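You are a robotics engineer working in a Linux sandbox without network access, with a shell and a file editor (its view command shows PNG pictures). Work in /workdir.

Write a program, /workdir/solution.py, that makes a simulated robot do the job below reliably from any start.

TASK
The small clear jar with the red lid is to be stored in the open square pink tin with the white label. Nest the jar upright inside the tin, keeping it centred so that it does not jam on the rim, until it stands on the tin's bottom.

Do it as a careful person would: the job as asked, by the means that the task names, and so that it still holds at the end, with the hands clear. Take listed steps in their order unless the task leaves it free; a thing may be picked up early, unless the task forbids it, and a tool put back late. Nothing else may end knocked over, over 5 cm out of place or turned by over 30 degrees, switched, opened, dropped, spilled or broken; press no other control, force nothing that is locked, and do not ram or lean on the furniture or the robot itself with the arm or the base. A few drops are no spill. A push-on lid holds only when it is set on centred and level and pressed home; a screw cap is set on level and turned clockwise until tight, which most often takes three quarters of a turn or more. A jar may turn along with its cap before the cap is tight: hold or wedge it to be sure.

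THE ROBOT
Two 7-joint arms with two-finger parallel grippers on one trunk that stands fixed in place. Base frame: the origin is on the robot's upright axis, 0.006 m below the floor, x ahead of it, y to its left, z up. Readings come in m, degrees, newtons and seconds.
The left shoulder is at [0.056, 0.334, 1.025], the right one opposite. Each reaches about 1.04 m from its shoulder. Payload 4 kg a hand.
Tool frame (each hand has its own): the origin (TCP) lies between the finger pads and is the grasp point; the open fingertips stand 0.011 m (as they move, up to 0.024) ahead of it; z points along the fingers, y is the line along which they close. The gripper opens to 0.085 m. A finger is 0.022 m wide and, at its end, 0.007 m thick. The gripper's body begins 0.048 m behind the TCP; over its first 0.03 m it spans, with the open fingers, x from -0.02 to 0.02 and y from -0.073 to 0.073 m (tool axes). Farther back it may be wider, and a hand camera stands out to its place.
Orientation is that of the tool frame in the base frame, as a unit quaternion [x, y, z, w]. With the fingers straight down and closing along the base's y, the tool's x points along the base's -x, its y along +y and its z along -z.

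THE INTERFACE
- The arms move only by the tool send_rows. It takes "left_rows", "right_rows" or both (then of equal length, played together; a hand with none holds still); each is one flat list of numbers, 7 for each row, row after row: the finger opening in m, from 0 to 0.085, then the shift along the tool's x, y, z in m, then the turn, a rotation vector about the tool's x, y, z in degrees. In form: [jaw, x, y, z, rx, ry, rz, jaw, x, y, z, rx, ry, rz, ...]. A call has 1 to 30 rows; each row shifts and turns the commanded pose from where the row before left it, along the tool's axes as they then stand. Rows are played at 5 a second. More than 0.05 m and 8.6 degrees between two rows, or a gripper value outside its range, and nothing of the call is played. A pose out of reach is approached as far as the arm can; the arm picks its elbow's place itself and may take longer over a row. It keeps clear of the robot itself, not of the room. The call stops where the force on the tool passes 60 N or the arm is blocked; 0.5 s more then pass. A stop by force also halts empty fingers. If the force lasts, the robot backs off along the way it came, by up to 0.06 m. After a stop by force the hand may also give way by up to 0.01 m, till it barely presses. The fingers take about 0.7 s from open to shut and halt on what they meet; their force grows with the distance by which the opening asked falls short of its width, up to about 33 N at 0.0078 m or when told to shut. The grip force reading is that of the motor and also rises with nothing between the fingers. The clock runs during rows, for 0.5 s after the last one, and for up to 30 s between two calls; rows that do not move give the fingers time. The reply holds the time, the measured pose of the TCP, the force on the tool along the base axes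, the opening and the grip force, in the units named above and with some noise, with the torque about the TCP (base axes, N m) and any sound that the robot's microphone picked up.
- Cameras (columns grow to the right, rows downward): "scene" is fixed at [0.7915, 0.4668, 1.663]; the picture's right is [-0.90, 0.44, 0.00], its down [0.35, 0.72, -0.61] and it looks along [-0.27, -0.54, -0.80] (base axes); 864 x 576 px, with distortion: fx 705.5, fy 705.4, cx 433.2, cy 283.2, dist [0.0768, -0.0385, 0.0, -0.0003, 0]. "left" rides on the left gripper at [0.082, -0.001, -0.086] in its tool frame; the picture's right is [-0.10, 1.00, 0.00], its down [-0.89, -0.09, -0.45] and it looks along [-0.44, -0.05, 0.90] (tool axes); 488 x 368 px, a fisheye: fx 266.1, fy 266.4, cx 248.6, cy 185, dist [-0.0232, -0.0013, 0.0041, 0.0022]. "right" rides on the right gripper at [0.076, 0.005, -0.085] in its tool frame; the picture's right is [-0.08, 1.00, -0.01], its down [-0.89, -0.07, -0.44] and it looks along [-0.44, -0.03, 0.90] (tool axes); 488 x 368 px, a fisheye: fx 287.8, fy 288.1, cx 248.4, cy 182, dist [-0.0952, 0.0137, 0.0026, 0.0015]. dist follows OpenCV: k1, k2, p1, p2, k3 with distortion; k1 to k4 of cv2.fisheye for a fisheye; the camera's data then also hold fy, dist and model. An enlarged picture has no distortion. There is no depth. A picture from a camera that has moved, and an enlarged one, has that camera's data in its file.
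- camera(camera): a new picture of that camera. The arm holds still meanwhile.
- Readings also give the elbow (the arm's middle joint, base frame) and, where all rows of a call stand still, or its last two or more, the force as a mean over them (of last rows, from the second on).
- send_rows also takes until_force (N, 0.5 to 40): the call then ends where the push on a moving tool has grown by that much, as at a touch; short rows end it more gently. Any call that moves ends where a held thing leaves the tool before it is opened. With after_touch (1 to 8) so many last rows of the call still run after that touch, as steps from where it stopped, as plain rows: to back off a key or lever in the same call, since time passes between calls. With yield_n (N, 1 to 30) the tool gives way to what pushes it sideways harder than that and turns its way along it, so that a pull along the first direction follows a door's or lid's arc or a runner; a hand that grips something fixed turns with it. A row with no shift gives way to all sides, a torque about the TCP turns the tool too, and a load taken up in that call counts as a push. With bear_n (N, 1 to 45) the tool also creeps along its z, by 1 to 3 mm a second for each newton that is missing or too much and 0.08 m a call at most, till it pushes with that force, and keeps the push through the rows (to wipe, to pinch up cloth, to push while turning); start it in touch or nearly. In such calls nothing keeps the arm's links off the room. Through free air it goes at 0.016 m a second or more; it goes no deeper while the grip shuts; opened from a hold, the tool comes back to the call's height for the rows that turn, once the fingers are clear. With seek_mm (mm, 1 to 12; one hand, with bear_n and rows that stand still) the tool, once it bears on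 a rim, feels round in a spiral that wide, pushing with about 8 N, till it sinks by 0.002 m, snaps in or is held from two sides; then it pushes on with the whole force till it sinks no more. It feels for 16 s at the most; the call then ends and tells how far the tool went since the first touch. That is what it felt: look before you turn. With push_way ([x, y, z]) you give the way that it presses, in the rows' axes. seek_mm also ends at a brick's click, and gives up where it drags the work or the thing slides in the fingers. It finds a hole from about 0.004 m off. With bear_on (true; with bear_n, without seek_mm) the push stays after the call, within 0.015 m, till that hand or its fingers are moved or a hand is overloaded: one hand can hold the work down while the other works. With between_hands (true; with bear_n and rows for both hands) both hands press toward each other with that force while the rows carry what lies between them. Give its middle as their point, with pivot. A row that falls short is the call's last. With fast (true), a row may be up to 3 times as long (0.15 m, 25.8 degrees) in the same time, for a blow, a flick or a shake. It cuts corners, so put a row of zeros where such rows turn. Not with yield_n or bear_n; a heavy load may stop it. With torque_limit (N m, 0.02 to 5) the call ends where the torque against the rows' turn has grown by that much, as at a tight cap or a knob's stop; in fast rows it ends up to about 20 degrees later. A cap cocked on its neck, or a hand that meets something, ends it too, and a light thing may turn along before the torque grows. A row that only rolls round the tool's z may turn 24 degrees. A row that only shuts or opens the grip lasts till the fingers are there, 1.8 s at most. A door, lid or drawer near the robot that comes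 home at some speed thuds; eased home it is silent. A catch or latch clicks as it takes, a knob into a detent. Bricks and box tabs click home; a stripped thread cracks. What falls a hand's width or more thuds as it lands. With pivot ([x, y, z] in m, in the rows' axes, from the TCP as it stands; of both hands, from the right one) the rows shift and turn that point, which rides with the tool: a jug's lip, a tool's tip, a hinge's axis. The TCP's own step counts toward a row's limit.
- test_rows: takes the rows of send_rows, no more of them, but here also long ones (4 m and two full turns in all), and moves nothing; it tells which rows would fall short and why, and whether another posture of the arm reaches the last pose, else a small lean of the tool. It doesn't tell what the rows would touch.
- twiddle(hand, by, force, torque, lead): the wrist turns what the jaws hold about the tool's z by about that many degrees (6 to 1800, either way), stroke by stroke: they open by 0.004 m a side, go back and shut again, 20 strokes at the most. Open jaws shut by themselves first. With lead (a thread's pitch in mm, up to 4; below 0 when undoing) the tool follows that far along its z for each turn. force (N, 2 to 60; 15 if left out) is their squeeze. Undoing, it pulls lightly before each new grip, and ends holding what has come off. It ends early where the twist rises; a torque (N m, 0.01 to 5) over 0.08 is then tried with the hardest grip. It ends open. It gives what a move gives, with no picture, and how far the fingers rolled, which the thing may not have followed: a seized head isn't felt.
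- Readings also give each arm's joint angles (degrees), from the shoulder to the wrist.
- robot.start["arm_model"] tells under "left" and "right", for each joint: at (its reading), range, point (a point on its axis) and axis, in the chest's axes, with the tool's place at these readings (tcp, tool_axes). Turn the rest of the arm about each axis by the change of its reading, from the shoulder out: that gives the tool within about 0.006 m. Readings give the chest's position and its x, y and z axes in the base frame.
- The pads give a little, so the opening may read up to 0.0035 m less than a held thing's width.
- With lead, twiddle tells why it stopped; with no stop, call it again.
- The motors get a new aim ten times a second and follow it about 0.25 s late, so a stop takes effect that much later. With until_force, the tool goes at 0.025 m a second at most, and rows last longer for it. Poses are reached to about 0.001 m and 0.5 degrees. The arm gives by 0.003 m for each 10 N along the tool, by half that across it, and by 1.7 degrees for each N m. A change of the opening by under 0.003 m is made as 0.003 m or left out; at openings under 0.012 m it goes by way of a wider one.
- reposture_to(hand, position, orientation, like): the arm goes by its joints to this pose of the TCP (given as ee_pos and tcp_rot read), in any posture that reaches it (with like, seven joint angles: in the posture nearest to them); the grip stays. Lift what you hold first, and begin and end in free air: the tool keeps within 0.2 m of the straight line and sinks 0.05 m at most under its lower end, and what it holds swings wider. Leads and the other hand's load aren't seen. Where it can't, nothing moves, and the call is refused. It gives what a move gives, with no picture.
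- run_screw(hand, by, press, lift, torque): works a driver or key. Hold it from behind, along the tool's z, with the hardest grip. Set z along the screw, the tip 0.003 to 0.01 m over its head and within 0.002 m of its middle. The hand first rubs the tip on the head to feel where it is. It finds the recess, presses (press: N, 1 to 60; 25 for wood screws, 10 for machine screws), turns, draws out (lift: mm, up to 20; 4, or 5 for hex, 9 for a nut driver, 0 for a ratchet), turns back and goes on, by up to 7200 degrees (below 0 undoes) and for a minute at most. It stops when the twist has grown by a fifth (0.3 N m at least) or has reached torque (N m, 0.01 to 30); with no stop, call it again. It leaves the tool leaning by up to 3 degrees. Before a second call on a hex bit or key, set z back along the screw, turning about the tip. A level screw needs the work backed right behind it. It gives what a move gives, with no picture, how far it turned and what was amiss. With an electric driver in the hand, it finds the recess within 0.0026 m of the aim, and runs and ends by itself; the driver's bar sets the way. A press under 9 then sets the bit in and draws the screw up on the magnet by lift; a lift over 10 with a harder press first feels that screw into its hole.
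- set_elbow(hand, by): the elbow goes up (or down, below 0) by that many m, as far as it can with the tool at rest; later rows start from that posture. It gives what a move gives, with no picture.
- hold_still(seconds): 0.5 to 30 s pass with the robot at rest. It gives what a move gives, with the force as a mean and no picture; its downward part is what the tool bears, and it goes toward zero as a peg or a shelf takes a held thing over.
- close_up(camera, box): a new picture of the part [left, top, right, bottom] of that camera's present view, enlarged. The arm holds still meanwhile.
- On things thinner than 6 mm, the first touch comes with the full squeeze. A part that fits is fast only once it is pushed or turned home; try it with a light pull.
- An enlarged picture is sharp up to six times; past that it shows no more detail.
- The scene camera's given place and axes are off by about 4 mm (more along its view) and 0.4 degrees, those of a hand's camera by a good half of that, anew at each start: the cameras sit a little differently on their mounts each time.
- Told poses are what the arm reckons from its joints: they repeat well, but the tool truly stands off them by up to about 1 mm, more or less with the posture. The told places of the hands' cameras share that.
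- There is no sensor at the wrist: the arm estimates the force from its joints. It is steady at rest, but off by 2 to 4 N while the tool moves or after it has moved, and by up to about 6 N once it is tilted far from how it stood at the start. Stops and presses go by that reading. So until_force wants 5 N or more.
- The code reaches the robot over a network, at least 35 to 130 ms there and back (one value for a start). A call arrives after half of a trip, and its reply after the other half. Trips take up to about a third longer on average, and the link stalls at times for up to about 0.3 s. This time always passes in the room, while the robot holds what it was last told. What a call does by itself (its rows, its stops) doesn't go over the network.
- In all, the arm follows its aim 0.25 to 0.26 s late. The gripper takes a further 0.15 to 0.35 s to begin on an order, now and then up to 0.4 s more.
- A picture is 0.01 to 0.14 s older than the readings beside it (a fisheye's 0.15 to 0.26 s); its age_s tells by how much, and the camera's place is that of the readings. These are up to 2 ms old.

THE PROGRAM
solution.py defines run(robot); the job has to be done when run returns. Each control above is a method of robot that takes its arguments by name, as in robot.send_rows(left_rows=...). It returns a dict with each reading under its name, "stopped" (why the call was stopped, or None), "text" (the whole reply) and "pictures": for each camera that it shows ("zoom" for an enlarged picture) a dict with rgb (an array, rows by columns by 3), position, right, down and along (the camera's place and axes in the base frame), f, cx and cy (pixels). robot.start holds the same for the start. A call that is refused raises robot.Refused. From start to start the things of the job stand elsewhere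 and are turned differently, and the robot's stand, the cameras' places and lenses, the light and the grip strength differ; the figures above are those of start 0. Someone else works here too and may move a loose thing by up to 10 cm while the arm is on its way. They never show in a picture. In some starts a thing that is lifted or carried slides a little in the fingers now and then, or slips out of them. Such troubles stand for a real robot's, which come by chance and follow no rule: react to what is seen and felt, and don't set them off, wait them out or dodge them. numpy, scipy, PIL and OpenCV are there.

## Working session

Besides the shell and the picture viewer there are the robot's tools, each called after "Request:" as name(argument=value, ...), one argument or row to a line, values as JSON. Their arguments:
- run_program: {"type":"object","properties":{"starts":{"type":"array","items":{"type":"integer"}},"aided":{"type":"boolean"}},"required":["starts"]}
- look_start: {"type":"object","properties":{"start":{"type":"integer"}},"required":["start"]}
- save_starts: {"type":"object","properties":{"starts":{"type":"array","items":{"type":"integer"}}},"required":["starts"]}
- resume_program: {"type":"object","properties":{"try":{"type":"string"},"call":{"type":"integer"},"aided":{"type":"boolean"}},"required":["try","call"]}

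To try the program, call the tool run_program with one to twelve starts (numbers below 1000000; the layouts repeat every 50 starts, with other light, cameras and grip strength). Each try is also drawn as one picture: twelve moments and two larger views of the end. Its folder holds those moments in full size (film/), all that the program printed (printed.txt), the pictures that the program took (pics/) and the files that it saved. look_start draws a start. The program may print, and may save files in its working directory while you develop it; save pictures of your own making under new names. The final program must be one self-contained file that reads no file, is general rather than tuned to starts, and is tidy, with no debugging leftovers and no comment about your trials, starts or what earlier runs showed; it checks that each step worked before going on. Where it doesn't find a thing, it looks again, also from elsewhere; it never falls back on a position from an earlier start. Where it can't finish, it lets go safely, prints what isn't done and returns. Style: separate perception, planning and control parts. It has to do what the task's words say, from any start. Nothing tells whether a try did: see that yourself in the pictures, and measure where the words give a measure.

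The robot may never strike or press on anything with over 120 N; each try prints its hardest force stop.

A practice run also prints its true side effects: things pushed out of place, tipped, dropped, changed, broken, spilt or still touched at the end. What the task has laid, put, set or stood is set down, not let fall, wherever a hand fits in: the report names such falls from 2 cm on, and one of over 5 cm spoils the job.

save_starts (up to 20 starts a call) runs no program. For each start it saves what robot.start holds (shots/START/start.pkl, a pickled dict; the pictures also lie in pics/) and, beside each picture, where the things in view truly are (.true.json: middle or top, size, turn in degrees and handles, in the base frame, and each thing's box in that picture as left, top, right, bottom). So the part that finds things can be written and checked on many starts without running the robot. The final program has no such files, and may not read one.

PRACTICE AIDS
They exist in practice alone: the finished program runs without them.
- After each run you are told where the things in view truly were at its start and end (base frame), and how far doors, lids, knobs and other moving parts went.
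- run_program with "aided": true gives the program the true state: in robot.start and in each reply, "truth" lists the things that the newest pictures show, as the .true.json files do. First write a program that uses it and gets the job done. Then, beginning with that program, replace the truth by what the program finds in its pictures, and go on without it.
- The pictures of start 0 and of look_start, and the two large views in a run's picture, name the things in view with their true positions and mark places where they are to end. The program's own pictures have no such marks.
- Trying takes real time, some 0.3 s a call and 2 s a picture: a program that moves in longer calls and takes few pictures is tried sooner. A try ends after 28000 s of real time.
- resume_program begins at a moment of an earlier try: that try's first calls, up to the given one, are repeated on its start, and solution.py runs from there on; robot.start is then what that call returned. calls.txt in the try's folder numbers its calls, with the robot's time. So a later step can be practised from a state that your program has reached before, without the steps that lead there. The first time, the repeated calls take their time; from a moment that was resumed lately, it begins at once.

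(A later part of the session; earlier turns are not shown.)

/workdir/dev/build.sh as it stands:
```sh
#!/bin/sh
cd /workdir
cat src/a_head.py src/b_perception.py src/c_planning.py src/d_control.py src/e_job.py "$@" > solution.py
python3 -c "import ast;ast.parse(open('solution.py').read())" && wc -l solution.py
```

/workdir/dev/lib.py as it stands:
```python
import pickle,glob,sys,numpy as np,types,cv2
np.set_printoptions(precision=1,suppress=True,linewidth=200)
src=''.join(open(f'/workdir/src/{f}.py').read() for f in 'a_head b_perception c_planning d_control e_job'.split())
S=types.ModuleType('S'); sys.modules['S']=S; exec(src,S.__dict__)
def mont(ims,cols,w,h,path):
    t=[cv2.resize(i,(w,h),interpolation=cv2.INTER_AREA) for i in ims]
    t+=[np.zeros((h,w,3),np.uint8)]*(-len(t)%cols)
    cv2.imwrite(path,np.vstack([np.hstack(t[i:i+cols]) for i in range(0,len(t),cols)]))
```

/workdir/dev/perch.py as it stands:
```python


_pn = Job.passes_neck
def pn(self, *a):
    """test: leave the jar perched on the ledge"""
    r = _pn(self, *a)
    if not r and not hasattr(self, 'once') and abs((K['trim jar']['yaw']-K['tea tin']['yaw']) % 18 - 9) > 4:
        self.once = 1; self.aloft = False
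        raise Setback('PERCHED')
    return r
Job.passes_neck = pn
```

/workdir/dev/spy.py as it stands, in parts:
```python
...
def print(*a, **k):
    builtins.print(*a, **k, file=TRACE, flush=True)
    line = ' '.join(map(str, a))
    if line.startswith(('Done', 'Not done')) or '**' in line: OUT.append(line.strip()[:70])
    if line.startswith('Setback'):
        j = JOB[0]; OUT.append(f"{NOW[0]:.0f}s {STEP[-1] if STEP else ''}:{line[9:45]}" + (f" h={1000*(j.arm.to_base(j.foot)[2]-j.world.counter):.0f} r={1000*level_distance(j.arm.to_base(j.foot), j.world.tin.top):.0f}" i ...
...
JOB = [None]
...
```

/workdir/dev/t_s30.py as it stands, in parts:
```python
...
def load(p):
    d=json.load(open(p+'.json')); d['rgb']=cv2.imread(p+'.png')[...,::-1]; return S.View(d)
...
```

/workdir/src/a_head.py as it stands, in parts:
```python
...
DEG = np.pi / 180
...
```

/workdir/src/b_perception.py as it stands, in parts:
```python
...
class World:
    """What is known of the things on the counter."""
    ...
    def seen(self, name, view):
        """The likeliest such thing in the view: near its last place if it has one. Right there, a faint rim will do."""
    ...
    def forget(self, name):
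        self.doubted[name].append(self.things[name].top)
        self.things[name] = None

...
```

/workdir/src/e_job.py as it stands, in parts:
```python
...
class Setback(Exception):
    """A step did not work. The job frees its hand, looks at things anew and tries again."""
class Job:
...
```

```bash
cd /workdir/dev && python - <<'E'
from lib import *
L=pickle.load(open('/workdir/runs/045_start34/log.pkl','rb'))
for n,k,rep,st,K in L:
    if st['t']>140 and n=='camera': print(st['t'],k,st['right_contact_force'],st['right_moment'],st['right_ee_pos'],st['right_opening'],st['stopped'],K['tea tin']['centre'],K['tea tin']['yaw'],K['tea tin']['tilt'],K['trim jar']['centre'])
E
sed -n '/^[0-9]* 14[0-9]\./,$p' ../runs/045_start34/calls.txt | tr '\n' ';'; echo; grep -B1 -A1 "re-aim" ../runs/03[0-6]*/trace.txt | grep -A1 -B1 "felt at depth [78]" | cut -c1-200 | head -40; grep -h -B1 "felt at depth [78]" ../runs/03[0-6]*/trace.txt | grep F= | cut -c1-100 | head -50
```

```text
141.1 {'camera': 'scene'} [1.0, 1.0, -5.8] [0.26, -0.16, 0.01] [0.8778, -0.0098, 1.0224] 0.0571 None [0.884, -0.005, 0.857] 87.0 0 [0.884, -0.005, 0.976]
142.3 {'camera': 'right'} [1.0, 1.0, -5.6] [0.27, -0.14, 0.04] [0.8776, -0.0098, 1.0226] 0.0571 None [0.884, -0.005, 0.857] 87.0 0 [0.884, -0.005, 0.977]
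155.3 {'camera': 'right'} [-1.3, 0.5, 1.6] [0.14, -0.67, 0.03] [0.8779, -0.0101, 0.9258] 0.0571 None [0.884, -0.005, 0.857] 86.0 0 [0.884, -0.005, 0.88]
156.4 {'camera': 'right'} [1.0, 1.7, 2.8] [-0.04, -0.12, -0.07] [0.878, -0.0102, 0.9258] 0.0571 None [0.884, -0.005, 0.857] 86.0 0 [0.884, -0.005, 0.88]
166.8 {'camera': 'right'} [1.0, -1.4, -4.1] [0.64, -0.44, 0.23] [0.8232, -0.0588, 0.9619] 0.0852 None [0.882, -0.007, 0.857] 85.0 0 [0.882, -0.007, 0.852]
114 141.1 s send_rows;115 141.2 s camera;116 142.3 s hold_still;117 142.4 s camera;118 142.6 s close_up;119 143.9 s send_rows;120 144.7 s send_rows;121 148.9 s send_rows;122 151.5 s send_rows;123 154.3 s send_rows;124 155.3 s hold_still;125 155.4 s camera;126 156.4 s hold_still;127 156.5 s camera;128 159.3 s send_rows;129 161.1 s send_rows;130 162.1 s hold_still;131 163.9 s send_rows;132 165.8 s send_rows;133 166.8 s hold_still;134 166.9 s camera;135 167.0 s close_up;136 167.1 s close_up;137 169.3 s send_rows;
   t=205.7 F=[0.1, -1.8, 2.2] o=0.0569 stopped in row 10 (left hand): force
   t=330.3 F=[0.3, 1.0, 0.1] o=0.0567 stopped in row 9 (right hand): force
   t=145.8 F=[1.5, -1.8, 5.0] o=0.0568 stopped in row 5 (left hand): force
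   t=198.2 F=[-5.5, 1.4, -0.9] o=0.0568 stopped in row 12 (right hand): force
   t=186.5 F=[-0.7, -0.4, 0.3] o=0.0571 stopped in row 12 (right hand): force
   t=183.1 F=[0.9, 1.2, -1.0] o=0.0572 stopped in row 11 (left hand): force
   t=104.2 F=[-3.5, -3.3, 0.7] o=0.0572 stopped in row 11 (right hand): force
   t=266.3 F=[0.5, 0.2, -0.9] o=0.0572 stopped in row 11 (right hand): force
   t=195.5 F=[-0.4, -0.6, -1.1] o=0.0567 stopped in row 11 (left hand): force
   t=206.5 F=[-1.2, -2.2, 2.9] o=0.0573 stopped in row 10 (left hand): force
   t=266.8 F=[-0.5, -0.4, 0.9] o=0.0568 stopped in row 11 (left hand): force
   t=198.9 F=[-1.3, 0.0, -0.5] o=0.0568 stopped in row 11 (left hand): force
   t=224.8 F=[-1.1, -0.3, 0.9] o=0.0568 stopped in row 11 (right hand): force
   t=110.3 F=[-0.8, 0.9, 0.5] o=0.0569 stopped in row 11 (left hand): force
   t=325.1 F=[0.9, 1.0, 0.5] o=0.0568 stopped in row 11 (left hand): force
   t=201.4 F=[0.0, 1.9, -1.0] o=0.0566 stopped in row 11 (left hand): force
   t=142.3 F=[-2.2, -0.5, 2.2] o=0.0572 stopped in row 11 (right hand): force
   t=164.4 F=[-3.4, 3.0, -4.0] o=0.0568 stopped in row 10 (right hand): force
   t=195.3 F=[1.4, -3.9, 0.2] o=0.0569 stopped in row 11 (left hand): force
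   t=71.6 F=[1.8, -0.9, 0.1] o=0.0572 stopped in row 11 (right hand): force
   t=187.2 F=[-1.1, 0.4, 2.8] o=0.0568 stopped in row 11 (right hand): force
   t=123.6 F=[0.7, -1.6, -3.3] o=0.0569 stopped in row 11 (left hand): force
   t=170.7 F=[-1.8, -0.3, -1.3] o=0.0567 stopped in row 11 (right hand): force
   t=73.6 F=[0.9, -2.5, -1.6] o=0.057 stopped in row 8 (left hand): force
   t=85.5 F=[-0.4, -0.3, 0.1] o=0.057 stopped in row 11 (left hand): force
   t=70.8 F=[-1.6, -0.7, -2.7] o=0.0574 stopped in row 11 (right hand): force
   t=95.8 F=[1.7, 0.3, 0.2] o=0.0568 stopped in row 11 (left hand): force
   t=65.7 F=[1.6, 1.0, -2.0] o=0.0573 stopped in row 11 (left hand): force
   t=90.2 F=[4.8, -2.3, -0.6] o=0.0567 stopped in row 12 (left hand): force
   t=90.7 F=[0.3, 0.3, -2.6] o=0.0569 stopped in row 11 (left hand): force
   t=163.6 F=[1.6, 0.2, -2.5] o=0.057 stopped in row 11 (left hand): force
   t=65.9 F=[1.6, -1.7, -1.3] o=0.0571 stopped in row 12 (left hand): force
```

```bash
cd /workdir && cat > dev/blind.py <<'E'
# ---- development injection: the first surveys see nothing, and one vantage misses the tin ----
_ws = World.survey; CNT = [0, 0]
def ws(self, views):
    CNT[0] += 1; missing = _ws(self, views)
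    print('   survey', CNT[0], 'missing', missing, [[self.seen(n, v) is not None for v in views] for n in ('tin', 'jar')], JOB[0].arm.tcp*100, JOB[0].arm.joints/DEG)
    if CNT[0] <= 4:
        self.things = {'tin': None, 'jar': None}; return ['tin', 'jar']
    return missing
World.survey = ws
_w = Job.watch
def w(self, name, vantage):
    r = _w(self, name, vantage); CNT[1] += 1
    if CNT[1] in (1, 5):
        self.world.forget(name); raise Setback('staged miss')
    return r
Job.watch = w
E
sh dev/build.sh dev/spy.py dev/blind.py; cat dev/lay.py
```

```text
1464 solution.py

# ---- development injection: lay the jar on its side first ----
def lying_err(j):
    t = j.world.jar; return f"lying={t.lying} yaw {t.yaw/DEG:.0f} centre err {1000*(t.top-.0475*t.axis-K['trim jar']['centre'])} q={j.arm.joints/DEG}"
traced('locate', lambda j, r: lying_err(j))
traced('take_hold', lambda j, r, *a: f"o={j.arm.opening} pose {j.arm.pose[3:]/DEG} q={j.arm.joints/DEG}")
_release = Job.release
def release(self):
    self.arm.look(); self.scene(); print(f"      before release tilt {K['trim jar']['tilt']} z {1000*(K['trim jar']['centre'][2]-K['tea tin']['foot_top_z'][0]):.0f} pose {self.arm.pose[3:]/DEG} q={self.arm.joints/DEG}"); _release(self)
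Job.release = release
def stood(j, r):
    j.scene(); OUT.append(f"STOOD {K['trim jar']['tilt']}"); return f"tilt {K['trim jar']['tilt']}"
traced('stand_up', stood)
_run = Job.run
def lay(self):
    rng = np.random.default_rng(int(1e4*abs(self.robot.start['left_ee_pos'][0]))); w = self.world
    for _ in range(4):
        try:
            self.locate(); arm = self.arm; hz = w.hazards(); posts = [*self.posts(arm), Post(w.tin.top, TIN_RADIUS, .04)]
            if w.jar.lying: break
            g0 = grasp_poses(w.jar, arm.pose[3], self.lean)[1]
            best = None
            for i in range(3000):
                s = rng.choice([1, -1]); d = (rng.normal(size=3)*.06+rng.uniform(0, .7)*(w.tin.top-w.jar.top))*[1, 1, 0]; p = w.jar.top+d
                h = bearing(p-arm.planner.shoulder)+rng.uniform(-100, 100)*DEG; a = level(h)*-s; e = p+.09*a
                lean = min(self.lean+s*52*DEG, 82*DEG)
                if abs(lean-self.lean) < 44*DEG: continue
                foot = pinch_point(self.lean)-JAR_HEIGHT*UP@tool_axes(g0)
                g = pose_at(foot, np.array([*p[:2], w.counter+.028]), h, lean)
                c = max(hz(p), hz(e), hz(p+.13*a)/3, .12)+10*(min(level_distance(x, y) for x in (e, p) for y in (w.tin.top, w.flask)) < .11)
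                if best and c >= best[0]: continue
                c += 10*(arm.planner.strain(np.array([*np.linspace(raised(g0, .045), raised(g, .04), 10), g]), posts, True).max() > 1.5)
                if not best or c < best[0]: best = c, d, s, h, lean, g, p
            i, d, s, h, lean, g, p = best; d = 100*d
            if i > .6: OUT.append('not laid'); break
            print('lay', i, d, s, h/DEG, lean/DEG)
            self.grasp(); self.take_along([raised(arm.pose, .045), raised(g, .04)], CARRY_SPEED); arm.feel(raised(g, -.003), FEEL_SPEED)
            self.foot = None; arm.set_jaw(JAW_OPEN); self.robot.hold_still(seconds=1); self.rise()
            b = arm.pose.copy(); b[4] = self.lean; arm.move(b, TRAVEL_SPEED)
            w.jar_left_at(p); self.scene(); OUT.append(f"LAID {K['trim jar']['tilt']}")
            if K['trim jar']['tilt'] > 60: break
        except Setback as e:
            print('prelude', e); self.free_hand()
    STEP.clear(); _run(self)
Job.run = lay
```

Request:
run_program(
  starts=[30,55,87,71],
  aided=true,
)

```text
start 30: the program ran to its end; ended at 209 s after 157 calls; force stops 0; side effects: none; picture: runs/046_start30/film.png
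truly, at the start (base frame, m): trim jar middle [0.794, 0.215, 0.843], turned -44.0 degrees; tea tin middle [0.909, -0.027, 0.852], turned -82.0 degrees
truly, at the end (base frame, m): trim jar middle [0.909, -0.027, 0.847], turned -73.0 degrees; tea tin middle [0.909, -0.027, 0.852], turned -82.0 degrees; flask cup middle [0.979, 0.099, 1.027], turned -36.0 degrees; vacuum flask middle [0.979, 0.099, 0.922], turned -36.0 degrees; sponge middle [0.737, 0.066, 0.812]; enamel mug middle [1.074, 0.016, 0.835], turned 91.0 degrees; lid middle [0.95, -0.236, 0.804], turned 12.0 degrees; enamel mug middle [1.154, 0.137, 0.835], turned -32.0 degrees; enamel mug middle [1.128, -0.196, 0.835], turned 122.0 degrees; teaspoon middle [0.783, -0.36, 0.802], turned 23.0 degrees
66s measure:staged miss. | 111s measure:staged miss. | Done: the jar stands upright on the tin's bottom.

start 55: the program ran to its end; ended at 185 s after 157 calls; force stops 0; side effects: none; picture: runs/046_start55/film.png
truly, at the start (base frame, m): trim jar middle [0.4, 0.223, 0.849], turned 122.0 degrees; tea tin middle [0.438, -0.202, 0.858], turned 95.0 degrees; flask cup middle [0.506, 0.147, 1.034], turned -14.0 degrees; vacuum flask middle [0.506, 0.147, 0.928], turned -14.0 degrees; sponge middle [0.351, 0.061, 0.818]; lid middle [0.552, -0.19, 0.811], turned -55.0 degrees; teaspoon middle [0.368, -0.348, 0.809], turned -26.0 degrees
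truly, at the end (base frame, m): trim jar middle [0.435, -0.202, 0.853], turned 141.0 degrees; tea tin middle [0.435, -0.202, 0.858], turned 96.0 degrees; teaspoon middle [0.368, -0.348, 0.809], turned -26.0 degrees; lid middle [0.552, -0.19, 0.811], turned -55.0 degrees; kettle lid middle [0.679, -0.417, 1.016], turned to -0.0 degrees (shut 0.0, open 82.0); sponge middle [0.351, 0.061, 0.818]; enamel mug middle [0.702, -0.196, 0.842], turned 141.0 degrees; kettle middle [0.689, -0.443, 0.916], turned -69.0 degrees; kettle switch middle [0.607, -0.5, 0.84], turned to 0.0 degrees (shut 0.0, open 14.0); kettle base middle [0.677, -0.413, 0.813], turned -69.0 degrees; flask cup middle [0.506, 0.147, 1.034], turned -14.0 degrees; lunch box lid middle [0.447, -0.609, 0.869], turned to -0.0 degrees (shut 0.0, open 105.0); vacuum flask middle [0.506, 0.147, 0.928], turned -14.0 degrees; lunch box middle [0.449, -0.608, 0.823], turned -56.0 degrees
truly, parts that move: kettle lid turns from 0 (shut) to 82 (open) degrees: -0 at the start, -0 to -0 on the way, -0 at the end; lunch box lid turns from 0 (shut) to 105 (open) degrees: -0 at the start, -0 to -0 on the way, -0 at the end; kettle switch turns from 0 (shut) to 14 (open) degrees: 0 at the start, 0 to 0 on the way, 0 at the end
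56s measure:staged miss. | 89s measure:staged miss. | Done: the jar stands upright on the tin's bottom.

start 87: the program ran to its end; ended at 309 s after 290 calls; force stops 0; side effects: none; picture: runs/046_start87/film.png
truly, at the start (base frame, m): trim jar middle [0.645, 0.029, 0.838], turned -171.0 degrees; tea tin middle [0.856, -0.402, 0.847], turned -90.0 degrees
truly, at the end (base frame, m): trim jar middle [0.809, -0.447, 0.842], turned 80.0 degrees; tea tin middle [0.809, -0.447, 0.847], turned -92.0 degrees; teaspoon middle [0.779, -0.338, 0.797], turned 69.0 degrees; lunch box lid middle [0.752, -0.595, 0.857], turned to -0.0 degrees (shut 0.0, open 105.0); lunch box middle [0.754, -0.593, 0.812], turned -45.0 degrees; kettle lid middle [1.049, -0.455, 1.005], turned to -0.0 degrees (shut 0.0, open 82.0); kettle switch middle [0.976, -0.538, 0.828], turned to 0.0 degrees (shut 0.0, open 14.0); lid middle [0.906, -0.213, 0.799], turned -40.0 degrees; kettle middle [1.058, -0.482, 0.904], turned -69.0 degrees; kettle base middle [1.047, -0.452, 0.802], turned -69.0 degrees; sponge middle [0.775, -0.048, 0.806]; enamel mug middle [1.126, -0.238, 0.83], turned 98.0 degrees
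truly, parts that move: kettle lid turns from 0 (shut) to 82 (open) degrees: -0 at the start, -0 to -0 on the way, -0 at the end; lunch box lid turns from 0 (shut) to 105 (open) degrees: -0 at the start, -0 to -0 on the way, -0 at the end; kettle switch turns from 0 (shut) to 14 (open) degrees: 0 at the start, 0 to 0 on the way, 0 at the end
66s measure:staged miss. | ** t=76.8 tea tin moved [-19. -17.   0.] since t=74.6 | ** t=77.8 tea tin moved [-30. -30.   0.] since t=76.8 | 87s measure:staged miss. | 127s carry:the jar is not in the fingers. h=45 r=381 | 171s carry:the jar is not in the fingers. h=44 r=241 | 211s carry:the jar is not in the fingers. h=44 r=276 | Done: the jar stands upright on the tin's bottom.

start 71: the program ran to its end; ended at 212 s after 202 calls; force stops 0; side effects: none; picture: runs/046_start71/film.png
truly, at the start (base frame, m): trim jar middle [0.362, 0.159, 0.854], turned -139.0 degrees; tea tin middle [0.49, -0.162, 0.863], turned 140.0 degrees; flask cup middle [0.518, 0.089, 1.038], turned -12.0 degrees; vacuum flask middle [0.518, 0.089, 0.933], turned -12.0 degrees; sponge middle [0.414, 0.025, 0.823]; teaspoon middle [0.386, -0.344, 0.814], turned -8.0 degrees; lid middle [0.57, -0.319, 0.815], turned -49.0 degrees; enamel mug middle [0.799, -0.061, 0.846], turned 24.0 degrees
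truly, at the end (base frame, m): trim jar middle [0.488, -0.16, 0.858], turned 169.0 degrees; tea tin middle [0.488, -0.16, 0.863], turned 142.0 degrees; teaspoon middle [0.386, -0.344, 0.814], turned -8.0 degrees; lid middle [0.57, -0.319, 0.815], turned -49.0 degrees; sponge middle [0.414, 0.025, 0.823]; flask cup middle [0.518, 0.089, 1.038], turned -12.0 degrees; vacuum flask middle [0.518, 0.089, 0.933], turned -12.0 degrees; enamel mug middle [0.793, -0.227, 0.846], turned 117.0 degrees; enamel mug middle [0.799, -0.061, 0.846], turned 24.0 degrees
truly, parts that move: lunch box lid turns from 0 (shut) to 105 (open) degrees: -0 at the start, -0 to -0 on the way, -0 at the end; kettle lid turns from 0 (shut) to 82 (open) degrees: -0 at the start, -0 to -0 on the way, -0 at the end; tap spout turns from 0 (shut) to 60 (open) degrees: 0 at the start, 0 to 0 on the way, 0 at the end
62s measure:staged miss. | 84s measure:staged miss. | 122s carry:the jar is not in the fingers. h=45 r=300 | Done: the jar stands upright on the tin's bottom.
```

```bash
cd /workdir && grep -h "survey [1-7] " runs/046_start*/trace.txt | cut -c1-170; sh dev/build.sh dev/spy.py dev/perch.py
```

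```text
   survey 1 missing [] [[True, False, False], [True, True, False]] [ 38.5  25.2 115.7] [-50.4  17.3 -85.8  81.7  17.3  96.7 146.8]
   survey 2 missing [] [[True, False, False], [True, True, False]] [ 48.2  21.9 119. ] [  3.8   0.5 -10.5  84.4  -0.5  71.8   0.8]
   survey 3 missing [] [[True, True, False], [True, True, False]] [ 69.2  22.  118.3] [ 7.4 24.6 -4.1 57.8  2.  67.4 -0.7]
   survey 4 missing [] [[True, True, False], [False, True, False]] [ 62.8  -6.5 116.9] [ 29.   28.2 -11.   58.3   7.9  57.9  -4.1]
   survey 5 missing [] [[True, True, False], [True, True, False]] [ 50.  -10.1 119.1] [ 37.3  26.5 -14.   51.2   8.1  78.8  -3.9]
   survey 6 missing ['tin'] [[False, False, False], [True, True, False]] [ 79.  -13.9 105.8] [-16.1  42.2 -31.6  75.2 -36.8  27.6  72.6]
   survey 7 missing [] [[True, True, False], [True, True, False]] [ 37.7   1.1 110.2] [-118.2    7.7 -161.   127.6  -21.7    6.2   26.5]
   survey 1 missing [] [[True, True, True], [True, True, True]] [ 38.1  25.7 116.1] [-37.6   5.8 -56.1  81.9   5.   94.8 162.4]
   survey 2 missing [] [[True, True, False], [True, True, False]] [ 48.2  21.8 119. ] [-19.9   0.5 -34.3  84.7  -0.1  70.7   0.8]
   survey 3 missing [] [[True, True, False], [True, False, False]] [ 69.   21.8 118. ] [ 7.6 24.6 -4.1 57.9  2.2 67.6 -0.9]
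   survey 4 missing [] [[True, False, False], [True, False, False]] [ 62.6  -6.5 116.6] [ 29.   28.4 -11.2  58.2   7.7  58.3  -3.9]
   survey 5 missing [] [[True, True, False], [True, False, False]] [ 49.9 -10.1 119. ] [ 37.2  26.5 -14.2  51.3   7.9  78.9  -3.6]
   survey 6 missing [] [[True, True, False], [True, False, False]] [ 40.7 -17.9 112.8] [ 52.6  33.6 -12.1  47.5  12.1  85.5 -21.3]
   survey 7 missing [] [[True, False, False], [True, True, True]] [ 40.1  22.3 100.4] [ 59.6  36.2 -11.5  69.1  27.2  59.6 -53.6]
   survey 1 missing [] [[True, True, True], [True, True, True]] [ 33.2  17.7 120. ] [ 26.    0.7  -3.3  77.5   0.1 101.8 150.8]
   survey 2 missing [] [[True, True, True], [True, False, False]] [ 48.3  21.8 119. ] [13.9 -0.1 -0.6 85.1 -0.2 71.1  0.9]
   survey 3 missing [] [[True, True, True], [True, False, False]] [ 71.1  21.6 118.6] [ 8.1 30.8 -4.2 45.4  3.  76.7 -1. ]
   survey 4 missing [] [[True, False, True], [True, False, False]] [ 64.3  -7.4 117.4] [ 30.4  34.1 -10.1  45.3   7.4  68.2  -2.7]
   survey 5 missing [] [[True, True, True], [True, False, False]] [ 50.1 -10.  118.9] [ 37.6  26.3 -13.2  51.8   7.6  78.4  -3.4]
   survey 6 missing [] [[True, True, True], [True, True, True]] [ 43.  -17.9 112.3] [ 10.5  -3.9 -17.2 100.7   8.9  60.9 -25. ]
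   survey 7 missing [] [[True, False, False], [True, True, True]] [ 36.   15.8 101.2] [ 37.3  25.1 -30.6  89.8  19.8  45.4 -15.2]
   survey 1 missing [] [[True, False, False], [True, True, True]] [ 35.9  11.3 118.4] [ 28.7   8.5  -8.8  72.    1.3  99.6 142.8]
   survey 2 missing [] [[True, False, False], [True, True, False]] [ 48.3  21.8 119.1] [21.2 -0.2  7.  85.1 -0.6 71.3  1.4]
   survey 3 missing [] [[True, False, False], [True, False, False]] [ 71.1  21.7 118.6] [ 7.9 31.  -3.9 45.1  2.2 77.  -0.4]
   survey 4 missing [] [[True, True, False], [True, True, False]] [ 64.3  -7.5 117.4] [30.6 33.8 -9.6 46.2  7.2 67.2 -2.7]
   survey 5 missing [] [[True, False, False], [True, True, False]] [ 50.  -10.1 118.9] [ 37.7  26.4 -12.9  51.5   7.   78.6  -3. ]
   survey 6 missing [] [[True, True, False], [True, False, True]] [ 76.  -33.5 110.3] [ 22.6  37.1  22.   57.6  17.5  60.9 -54. ]
   survey 7 missing [] [[True, True, False], [True, False, True]] [ 75.7 -39.9 100.6] [ 19.9  40.   25.   71.7  17.6  44.7 -58.1]
1459 solution.py
```

Request:
run_program(
  starts=[380,384,389,383,357,356],
  aided=true,
)

```text
start 380: the program ran to its end; ended at 262 s after 257 calls; force stops 0; side effects: jar tipped; picture: runs/047_start380/film.png
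truly, at the start (base frame, m): trim jar middle [0.794, 0.215, 0.843], turned -44.0 degrees; tea tin middle [0.909, -0.027, 0.852], turned -82.0 degrees
truly, at the end (base frame, m): trim jar middle [0.907, -0.025, 0.939], turned -76.0 degrees; tea tin middle [0.891, -0.02, 0.852], turned -75.0 degrees; flask cup middle [0.979, 0.099, 1.027], turned -36.0 degrees; vacuum flask middle [0.979, 0.099, 0.922], turned -36.0 degrees; enamel mug middle [1.074, 0.016, 0.835], turned 91.0 degrees; enamel mug middle [1.154, 0.137, 0.835], turned -32.0 degrees; sponge middle [0.737, 0.066, 0.812]; lid middle [0.95, -0.236, 0.804], turned 12.0 degrees; enamel mug middle [1.128, -0.196, 0.835], turned 122.0 degrees
truly, parts that move: kettle lid turns from 0 (shut) to 82 (open) degrees: -0 at the start, -0 to -0 on the way, -0 at the end
76s enter_tin:PERCHED. h=107 r=1 | ** t=106.6 tea tin moved [-5.  2.  0.] since t=105.5 | 174s find_foot:the lid is not where it belongs at t h=95 r=1 | 192s measure:the jar is not where it seemed to be | 214s measure:the tin is not where it seemed to be | 245s measure:the hand has no clear way. | 251s measure:the hand has no clear way. | 256s measure:the hand has no clear way. | 261s measure:the hand has no clear way. | Not done: the jar does not stand in the tin, as the hand has no clear

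start 384: the program ran to its end; ended at 211 s after 192 calls; force stops 0; side effects: none; picture: runs/047_start384/film.png
truly, at the start (base frame, m): trim jar middle [0.794, 0.238, 0.848], turned 42.0 degrees; tea tin middle [0.879, 0.079, 0.857], turned 88.0 degrees
truly, at the end (base frame, m): trim jar middle [0.88, 0.074, 0.852], turned -8.0 degrees; tea tin middle [0.88, 0.074, 0.857], turned 91.0 degrees; flask cup middle [0.956, 0.259, 1.032], turned 18.0 degrees; sponge middle [0.739, 0.156, 0.816]; vacuum flask middle [0.956, 0.259, 0.927], turned 18.0 degrees; enamel mug middle [1.07, 0.202, 0.84], turned -13.0 degrees; lid middle [0.941, -0.128, 0.809], turned 42.0 degrees; enamel mug middle [1.129, 0.095, 0.84], turned 102.0 degrees; teaspoon middle [0.75, -0.203, 0.807], turned -48.0 degrees; enamel mug middle [1.114, -0.093, 0.84], turned 111.0 degrees
45s carry:the jar is not in the fingers. h=46 r=180 | 86s carry:the jar is not in the fingers. h=46 r=184 | 133s carry:the jar is not in the fingers. h=103 r=92 | Done: the jar stands upright on the tin's bottom.

start 389: the program ran to its end; ended at 391 s after 363 calls; force stops 0; side effects: none; picture: runs/047_start389/film.png
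truly, at the start (base frame, m): trim jar middle [0.669, 0.046, 0.854], turned 6.0 degrees; tea tin middle [0.864, -0.051, 0.863], turned 14.0 degrees
truly, at the end (base frame, m): trim jar middle [0.847, -0.046, 0.858], turned -11.0 degrees; tea tin middle [0.847, -0.046, 0.863], turned 17.0 degrees; flask cup middle [0.919, 0.08, 1.038], turned -8.0 degrees; vacuum flask middle [0.919, 0.08, 0.933], turned -8.0 degrees; sponge middle [0.701, -0.051, 0.822]; lid middle [0.904, -0.266, 0.815], turned 25.0 degrees; enamel mug middle [1.093, -0.11, 0.846], turned 13.0 degrees; enamel mug middle [1.156, 0.004, 0.846], turned -37.0 degrees; teaspoon middle [0.778, -0.388, 0.813], turned -18.0 degrees
truly, parts that move: kettle lid turns from 0 (shut) to 82 (open) degrees: -0 at the start, -0 to -0 on the way, -0 at the end; lunch box lid turns from 0 (shut) to 105 (open) degrees: -0 at the start, -0 to -0 on the way, -0 at the end; kettle switch turns from 0 (shut) to 14 (open) degrees: 0 at the start, 0 to 0 on the way, 0 at the end
47s carry:the jar is not in the fingers. h=44 r=130 | 107s enter_tin:PERCHED. h=107 r=0 | ** t=181.4 tea tin moved [-9.  6.  1.] since t=180.0 | 233s find_foot:the lid is not where it belongs at t h=105 r=3 | 299s carry:the jar is not in the fingers. h=46 r=194 | Done: the jar stands upright on the tin's bottom.

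start 383: the program ran to its end; ended at 417 s after 308 calls; force stops 0; side effects: jar tipped; picture: runs/047_start383/film.png
truly, at the start (base frame, m): trim jar middle [0.777, 0.233, 0.848], turned 48.0 degrees; tea tin middle [0.808, -0.405, 0.857], turned -20.0 degrees
truly, at the end (base frame, m): trim jar middle [0.905, -0.409, 0.941], turned 42.0 degrees; tea tin middle [0.887, -0.418, 0.857], turned -20.0 degrees
truly, parts that move: lunch box lid turns from 0 (shut) to 105 (open) degrees: -0 at the start, -0 to -0 on the way, -0 at the end; kettle lid turns from 0 (shut) to 82 (open) degrees: -0 at the start, -0 to -0 on the way, -0 at the end; kettle switch turns from 0 (shut) to 14 (open) degrees: 0 at the start, 0 to 0 on the way, 0 at the end
** t=16.8 tea tin moved [49. -7.  0.] since t=14.6 | ** t=17.9 tea tin moved [30. -5.  0.] since t=16.8 | 74s enter_tin:PERCHED. h=106 r=0 | 90s measure:the jar is not where it seemed to be | 109s measure:the jar is not where it seemed to be | 168s survey:no jar is to be seen. | 231s survey:no jar is to be seen. | 291s survey:no jar is to be seen. | 354s survey:no jar is to be seen. | 415s survey:no jar is to be seen. | Not done: the jar does not stand in the tin, as no jar is to be seen.

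start 357: the program ran to its end; ended at 147 s after 119 calls; force stops 0; side effects: none; picture: runs/047_start357/film.png
truly, at the start (base frame, m): trim jar middle [0.769, 0.286, 0.849], turned 171.0 degrees; tea tin middle [0.824, 0.062, 0.858], turned 170.0 degrees
truly, at the end (base frame, m): trim jar middle [0.829, 0.069, 0.853], turned 130.0 degrees; tea tin middle [0.829, 0.069, 0.858], turned 174.0 degrees; flask cup middle [0.846, 0.204, 1.034], turned 2.0 degrees; vacuum flask middle [0.846, 0.204, 0.928], turned 2.0 degrees; sponge middle [0.7, 0.183, 0.818]; lid middle [0.913, -0.164, 0.811], turned -31.0 degrees; enamel mug middle [1.054, 0.011, 0.842], turned 130.0 degrees; teaspoon middle [0.821, -0.269, 0.809], turned 50.0 degrees; enamel mug middle [1.132, 0.163, 0.842], turned 80.0 degrees; enamel mug middle [1.13, 0.297, 0.842], turned 19.0 degrees
82s enter_tin:PERCHED. h=107 r=1 | ** t=115.2 tea tin moved [4. 3. 1.] since t=113.5 | Done: the jar stands upright on the tin's bottom.

start 356: the program ran to its end; ended at 86 s after 65 calls; force stops 0; side effects: none; picture: runs/047_start356/film.png
truly, at the start (base frame, m): trim jar middle [0.732, 0.268, 0.851], turned -97.0 degrees; tea tin middle [0.871, 0.015, 0.86], turned -163.0 degrees
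truly, at the end (base frame, m): trim jar middle [0.871, 0.014, 0.855], turned -120.0 degrees; tea tin middle [0.871, 0.014, 0.86], turned -164.0 degrees; sponge middle [0.738, 0.129, 0.819]; flask cup middle [0.974, 0.253, 1.035], turned -3.0 degrees; vacuum flask middle [0.974, 0.253, 0.93], turned -3.0 degrees; lid middle [0.946, -0.15, 0.812], turned -19.0 degrees; enamel mug middle [1.066, 0.14, 0.843], turned 84.0 degrees; teaspoon middle [0.832, -0.313, 0.81], turned 66.0 degrees; enamel mug middle [1.101, 0.263, 0.843], turned -27.0 degrees; enamel mug middle [1.18, 0.031, 0.843], turned 74.0 degrees
Done: the jar stands upright on the tin's bottom.
```

```bash
cd /workdir && sed -n '/carry/,$p' runs/047_start383/trace.txt | head -20 | cut -c1-240; echo; sed -n '/carry/,$p' runs/047_start380/trace.txt | cut -c1-240
```

```text
t=66.8 carry 
t=68.0 fit jar err [-1.  -1.7 -1. ] s=0.9967 tilt 0
t=68.0 find_foot off [-0.2 -0.1 -0.2] lean 48 o=0.0568 g=25.6 q=[-23.3, 52.5, -17.5, 48.6, -22.7, 44.2, 52.7]
   t=72.8 F=[2.3, -1.3, 2.0] o=0.0568 stopped in row 11 (right hand): force
      felt at depth 4.8 true 6 off [-0.4 -0.9] jar-hand [0.3 0.2] tin-est [1.  1.2] tilt 0 0 relyaw 17 tinyaw -20.0 head 24.1 lean 48.1
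t=73.9 fit jar err [-0.1 -1.9 -1. ] s=0.9967 tilt 0
t=73.9 find_foot off [-0.2  0.3  0.3] lean 48 o=0.0568 g=25.6 q=[-23.9, 53.7, -18.5, 50.9, -23.2, 41.1, 54.6]
Setback: PERCHED.
   t=75.4 F=[2.0, -1.2, 2.8] o=0.0568 stopped in row 4 (right hand): force
   t=76.8 F=[1.5, -1.4, 3.0] o=0.0568 stopped in row 4 (right hand): force
      felt at depth 5.3 true 6 off [0.4 0.9] jar-hand [0.1 1.6] tin-est [0.6 0.3] tilt 0 0 relyaw 0 tinyaw -21.0 head 24.1 lean 48.4
t=82.6 release 
t=86.0 survey jar err [ -17.4   -9.4 -102.5] s=0.9967 tilt 59 tin err [ 5.1  2.  -0.5] s=0.9990 yaw 2.0 flask [95.4 22.4] [0.953, 0.224, 1.032]
Setback: the jar is not where it seemed to be.
t=93.5 survey jar err [146.3  64.5 -72.2] s=1.0000 tilt 59 tin err [ 6.1 -0.  -0.5] s=0.9990 yaw -4.0 flask [95.4 23.2] [0.953, 0.224, 1.032]
t=95.5 choose_arm right cost 103.1 park 55
t=97.9 fit FAILED
t=101.4 fit tin err [-3.1  0.6  3.2] s=0.9990 yaw -0.8
t=105.4 fit tin err [-1.2 -0.6  0.6] s=0.9990 yaw -0.7
t=105.4 measure tin err [ 0.3 -0.1 -1.4] s=1.0142 yaw -0.7 cam 0.81 [-1.1  0.1 -3.9]

t=63.3 carry 
t=64.6 fit jar err [-2.2 -0.   0.8] s=0.9930 tilt 0
t=64.6 find_foot off [-0.2  0.4  0.1] lean 54 o=0.0572 g=33.7 q=[17.2, 58.2, -3.8, 40.8, -21.5, 30.0, 30.6]
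   t=69.7 F=[-1.1, -0.3, 2.4] o=0.0572 stopped in row 11 (left hand): force
      felt at depth 3.6 true 6 off [0. 0.] jar-hand [1.  0.4] tin-est [1.2 0.6] tilt 1 0 relyaw 11 tinyaw -81.0 head -34.7 lean 54.6
t=70.8 fit jar err [-0.8  0.4 -0.2] s=0.9930 tilt 0
t=70.8 find_foot off [-0.2  0.1  0.3] lean 54 o=0.0572 g=33.7 q=[16.6, 59.2, -4.9, 42.5, -21.5, 28.0, 32.0]
   t=74.9 F=[-2.3, 2.0, 2.2] o=0.0572 stopped in row 8 (left hand): force
      felt at depth 3.7 true 6 off [0. 0.] jar-hand [2.  0.3] tin-est [0.8 1.3] tilt 1 0 relyaw 14 tinyaw -80.0 head -31.2 lean 53.6
t=76.1 fit jar err [-0.8  0.   0.4] s=0.9930 tilt 1
t=76.1 find_foot off [-0.2  0.2  0.1] lean 54 o=0.0572 g=33.6 q=[18.8, 58.5, -1.1, 43.2, -21.0, 27.1, 26.2]
Setback: PERCHED.
   t=77.8 F=[-1.7, 1.4, 2.7] o=0.0572 stopped in row 4 (left hand): force
   t=79.3 F=[-0.9, 1.0, 3.0] o=0.0572 stopped in row 5 (left hand): force
      felt at depth 3.7 true 6 off [0. 0.] jar-hand [0.6 0.5] tin-est [-0.3  3. ] tilt 2 1 relyaw 13 tinyaw -79.0 head -31.2 lean 53.9
t=84.3 release 
t=87.8 survey jar err [ 4.3  3.3 -7.9] s=0.9930 tilt 5 tin err [-1.3 -1.7 -0.5] s=1.0025 yaw -2.4 flask [97.8  9.6] [0.979, 0.099, 1.027]
t=91.4 fit jar err [ 1.8 -2.5 -8.2] s=0.9930 tilt 5
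t=94.9 fit jar err [-0.3 -2.4 -2.7] s=0.9930 tilt 5
t=94.9 measure jar err [-1.2 -2.  -0.2] s=0.9725 tilt 5 cam 0.81 [-1.3 -0.3  0.9]
t=98.3 fit jar err [-0.8 -2.4 -0.8] s=0.9725 tilt 5
t=101.6 fit jar err [-0.5 -2.2 -1.7] s=0.9725 tilt 5
t=104.4 grasp 
t=105.5 fit jar err [-0.2 -2.1 -1.9] s=0.9725 tilt 6
t=105.5 find_foot off [ 0.1 -0.1  0. ] lean 57 o=0.0576 g=33.2 q=[30.0, 57.7, 15.4, 48.6, -15.2, 18.5, 1.9]
   ** t=106.6 tea tin moved [-5.  2.  0.] since t=105.5
   t=110.0 F=[1.2, -2.0, 0.6] o=0.0576 stopped in row 10 (left hand): force
      felt at depth 2.6 true 9 off [ 4.4 -0.6] jar-hand [-2.5  2.3] tin-est [-4.7  2.4] tilt 7 1 relyaw 10 tinyaw -78.0 head -18.7 lean 57.1
t=111.1 fit jar err [ 1.2 -2.1 -3.3] s=0.9725 tilt 7
t=111.1 find_foot off [-0.1 -0.   0.5] lean 57 o=0.0576 g=33.3 q=[30.0, 57.0, 15.2, 50.3, -14.9, 17.4, 2.2]
   t=115.3 F=[1.5, 0.4, 1.0] o=0.0576 stopped in row 9 (left hand): force
      felt at depth 3.4 true 9 off [ 5.3 -0.6] jar-hand [-2.6  2.1] tin-est [-7.4  1.9] tilt 9 0 relyaw 13 tinyaw -77.0 head -15.2 lean 56.7
t=116.6 fit jar err [ 2.1 -2.2 -4.3] s=0.9725 tilt 9
t=116.6 find_foot off [-0.3 -0.2  0.5] lean 57 o=0.0576 g=33.2 q=[33.8, 57.7, 21.8, 50.0, -14.9, 18.3, -4.6]
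   t=121.0 F=[0.7, 1.7, 1.0] o=0.0576 stopped in row 9 (left hand): force
      felt at depth 4.2 true 9 off [ 5.8 -0.9] jar-hand [-3.3  2. ] tin-est [-8.   1.9] tilt 10 0 relyaw 5 tinyaw -77.0 head -22.2 lean 57.0
t=122.2 fit jar err [ 2.1 -2.8 -5.8] s=0.9725 tilt 10
t=122.2 find_foot off [ 0.2 -0.1  0.9] lean 57 o=0.0576 g=33.1 q=[26.0, 56.6, 7.8, 50.8, -14.6, 16.1, 8.9]
   t=126.3 F=[-1.0, 1.1, 1.1] o=0.0576 stopped in row 9 (left hand): force
      felt at depth 4.8 true 10 off [ 5.8 -0.5] jar-hand [-4.8  1.5] tin-est [-9.4  1.9] tilt 11 0 relyaw 3 tinyaw -78.0 head -25.6 lean 57.0
t=127.5 fit jar err [ 3.3 -3.3 -7.8] s=0.9725 tilt 11
t=127.5 find_foot off [-0.2 -0.2  1.5] lean 57 o=0.0576 g=33.5 q=[21.4, 56.7, 0.1, 50.2, -14.0, 17.1, 15.9]
   t=132.5 F=[1.4, 1.3, -1.0] o=0.0572 stopped in row 10 (left hand): force
      felt at depth 5.7 true 10 off [ 5.5 -1.9] jar-hand [-6.3  1.5] tin-est [-10.4   2.7] tilt 13 0 relyaw 14 tinyaw -76.0 head -11.9 lean 57.3
t=133.6 fit jar err [ 5.4 -2.6 -9.7] s=0.9725 tilt 13
t=133.6 find_foot off [-0.3  0.   1.3] lean 57 o=0.0572 g=33.1 q=[36.9, 59.1, 27.7, 48.5, -14.7, 20.5, -11.3]
   t=137.7 F=[-0.5, 2.6, 1.4] o=0.0572 stopped in row 9 (left hand): force
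      felt at depth 6.3 true 10 off [ 7.2 -0.8] jar-hand [-6.2  1.7] tin-est [-13.1   1.5] tilt 14 0 relyaw 15 tinyaw -75.0 head -9.9 lean 56.6
t=138.9 fit jar err [  6.1  -2.5 -10.7] s=0.9725 tilt 14
t=138.9 find_foot off [-0.5  0.2  1.9] lean 57 o=0.0572 g=32.9 q=[38.6, 59.9, 31.1, 47.9, -14.4, 21.5, -15.1]
   t=143.4 F=[-0.5, 0.4, 2.1] o=0.0572 stopped in row 10 (left hand): force
      felt at depth 7.4 true 10 off [ 7.5 -1.4] jar-hand [-7.7  1.3] tin-est [-14.4   1.6] tilt 16 0 relyaw 12 tinyaw -76.0 head -12.8 lean 57.1
t=144.5 fit jar err [  6.6  -2.7 -12.2] s=0.9725 tilt 16
t=144.5 find_foot off [-0.1  0.4  2.5] lean 57 o=0.0572 g=33.0 q=[36.1, 58.6, 25.8, 49.7, -14.4, 18.6, -9.6]
   t=148.9 F=[0.0, 0.2, 3.1] o=0.0572 stopped in row 10 (left hand): force
      felt at depth 9.4 true 11 off [ 8.5 -0.5] jar-hand [-8.7  1.5] tin-est [-15.7   1.2] tilt 17 0 relyaw 8 tinyaw -76.0 head -17.1 lean 57.0
t=150.1 fit jar err [  8.2  -3.1 -14.7] s=0.9725 tilt 17
t=150.1 find_foot off [ 0.2 -0.2  2.8] lean 57 o=0.0572 g=33.0 q=[31.5, 57.4, 17.4, 50.7, -13.9, 16.8, -1.4]
   t=154.8 F=[-1.8, -0.2, 2.1] o=0.0572 stopped in row 10 (left hand): force
      felt at depth 11.5 true 12 off [11.  -1.8] jar-hand [-7.3  0.5] tin-est [-17.9   1.5] tilt 21 0 relyaw 7 tinyaw -76.0 head -17.1 lean 54.3
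t=156.0 fit jar err [  9.2  -4.  -15.7] s=0.9725 tilt 21
t=156.0 find_foot off [-0.7  0.1  1.9] lean 57 o=0.0572 g=33.0 q=[30.9, 58.7, 17.6, 45.8, -13.8, 22.7, -2.1]
   t=160.4 F=[-0.4, 0.1, 1.7] o=0.0572 stopped in row 9 (left hand): force
      felt at depth 12.2 true 14 off [12.6 -0.4] jar-hand [-5.2  1.5] tin-est [-17.6   0.8] tilt 24 0 relyaw 7 tinyaw -76.0 head -16.6 lean 52.0
t=161.5 fit jar err [ 11.2  -4.7 -19. ] s=0.9725 tilt 24
t=161.5 find_foot off [-1.1  0.3  2.4] lean 57 o=0.0572 g=33.5 q=[30.5, 60.9, 18.9, 39.4, -13.4, 29.5, -3.9]
   t=167.1 F=[-1.6, 0.3, -1.3] o=0.0572 stopped in row 10 (left hand): force
      felt at depth 14.4 true 15 off [13.9 -0.9] jar-hand [-4.1  0.9] tin-est [-16.7   0.9] tilt 28 0 relyaw 5 tinyaw -76.0 head -17.2 lean 49.7
t=168.2 fit jar err [ 14.3  -5.2 -21.5] s=0.9725 tilt 28
t=168.2 find_foot off [-1.   0.3  2.6] lean 57 o=0.0572 g=32.8 q=[29.0, 63.5, 18.3, 31.8, -13.4, 36.5, -3.8]
   t=172.6 F=[-1.9, 0.0, 0.3] o=0.0572 stopped in row 8 (left hand): force
      felt at depth 15.7 true 15 off [15.1 -1.7] jar-hand [-1.5  0.7] tin-est [-15.7   1.2] tilt 32 0 relyaw 4 tinyaw -76.0 head -16.9 lean 46.7
t=173.7 fit FAILED
Setback: the lid is not where it belongs at the fingers.
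   t=175.6 F=[-3.2, -1.0, 1.1] o=0.0572 stopped in row 5 (left hand): force
   t=177.2 F=[-3.0, -0.6, -0.1] o=0.0572 stopped in row 5 (left hand): force
      felt at depth 18.0 true 16 off [14.8 -0.8] jar-hand [-3.6  1.9] tin-est [-17.9   1.7] tilt 36 0 relyaw 2 tinyaw -75.0 head -16.7 lean 46.8
   t=181.3 F=[-0.3, 2.3, 0.2] o=0.0636 left hand out of reach, approached as far as the arm can: row 5 (row 5: joint 4 at its end (1 is at the shoulder)
      re-aim, tracking error [ -0.8   0.6 -12.6] q=[ 24.9  71.4  19.    2.7 -12.9  59.4  -8.2]
t=184.1 release 
t=187.7 survey jar err [   0.8   -2.9 -116.5] s=0.9725 tilt 40 tin err [-0.3  6.3 -0.5] s=1.0025 yaw -3.0 flask [98.6 12. ] [0.979, 0.099, 1.027]
Setback: the jar is not where it seemed to be.
t=195.9 survey jar err [ 108.2 -112.8  -83.9] s=1.0000 tilt 40 tin err [ 0.7  5.8 -0.5] s=1.0025 yaw -3.0 flask [97.   9.6] [0.979, 0.099, 1.027]
      re-aim, tracking error [ 0.1  0.2 -0.4] q=[  4.8  -2.2   5.8  81.4  -0.1 100.9   1. ]
t=205.9 draw_in right [  4.8  -2.2   5.8  81.4  -0.1 100.9   1. ] -0
t=205.9 choose_arm right cost 2.4 park 55
t=210.6 fit tin err [-3.8 -3.6  5.6] s=1.0025 yaw 0.4
Setback: the tin is not where it seemed to be.
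t=229.1 survey jar err [ 108.2 -112.8  -83.9] s=1.0000 tilt 40 tin err [211.  128.5   2.1] s=1.0000 yaw -27.0 flask [97.8 10.4] [0.979, 0.099, 1.027]
      re-aim, tracking error [-0.  -0.2  0.2] q=[-15.1  -1.9 -13.   81.   -0.6 100.8   1.8]
t=238.8 draw_in right [-15.1  -1.9 -13.   81.   -0.6 100.8   1.8] -0
t=238.8 choose_arm right cost 173.6 park 55
t=244.7 fit FAILED
Setback: the hand has no clear way.
t=248.9 survey jar err [ 177.3 -129.9 -113.9] s=1.0000 tilt 40 tin err [213.  127.5   2.1] s=1.0000 yaw 21.0 flask [99.4 12.8] [0.979, 0.099, 1.027]
t=250.6 choose_arm right cost 278.9 park 55
Setback: the hand has no clear way.
t=254.2 survey jar err [ 177.4 -129.8 -113.9] s=1.0000 tilt 40 tin err [212.5 127.    2.1] s=1.0000 yaw 21.0 flask [99.4 12.8] [0.979, 0.099, 1.027]
t=255.8 choose_arm right cost 278.6 park 55
Setback: the hand has no clear way.
t=259.4 survey jar err [ 177.4 -129.8 -113.9] s=1.0000 tilt 40 tin err [213.5 128.    2.1] s=1.0000 yaw 21.0 flask [99.4 12.8] [0.979, 0.099, 1.027]
t=261.0 choose_arm right cost 279.2 park 55
Setback: the hand has no clear way.
Not done: the jar does not stand in the tin, as the hand has no clear way.
```

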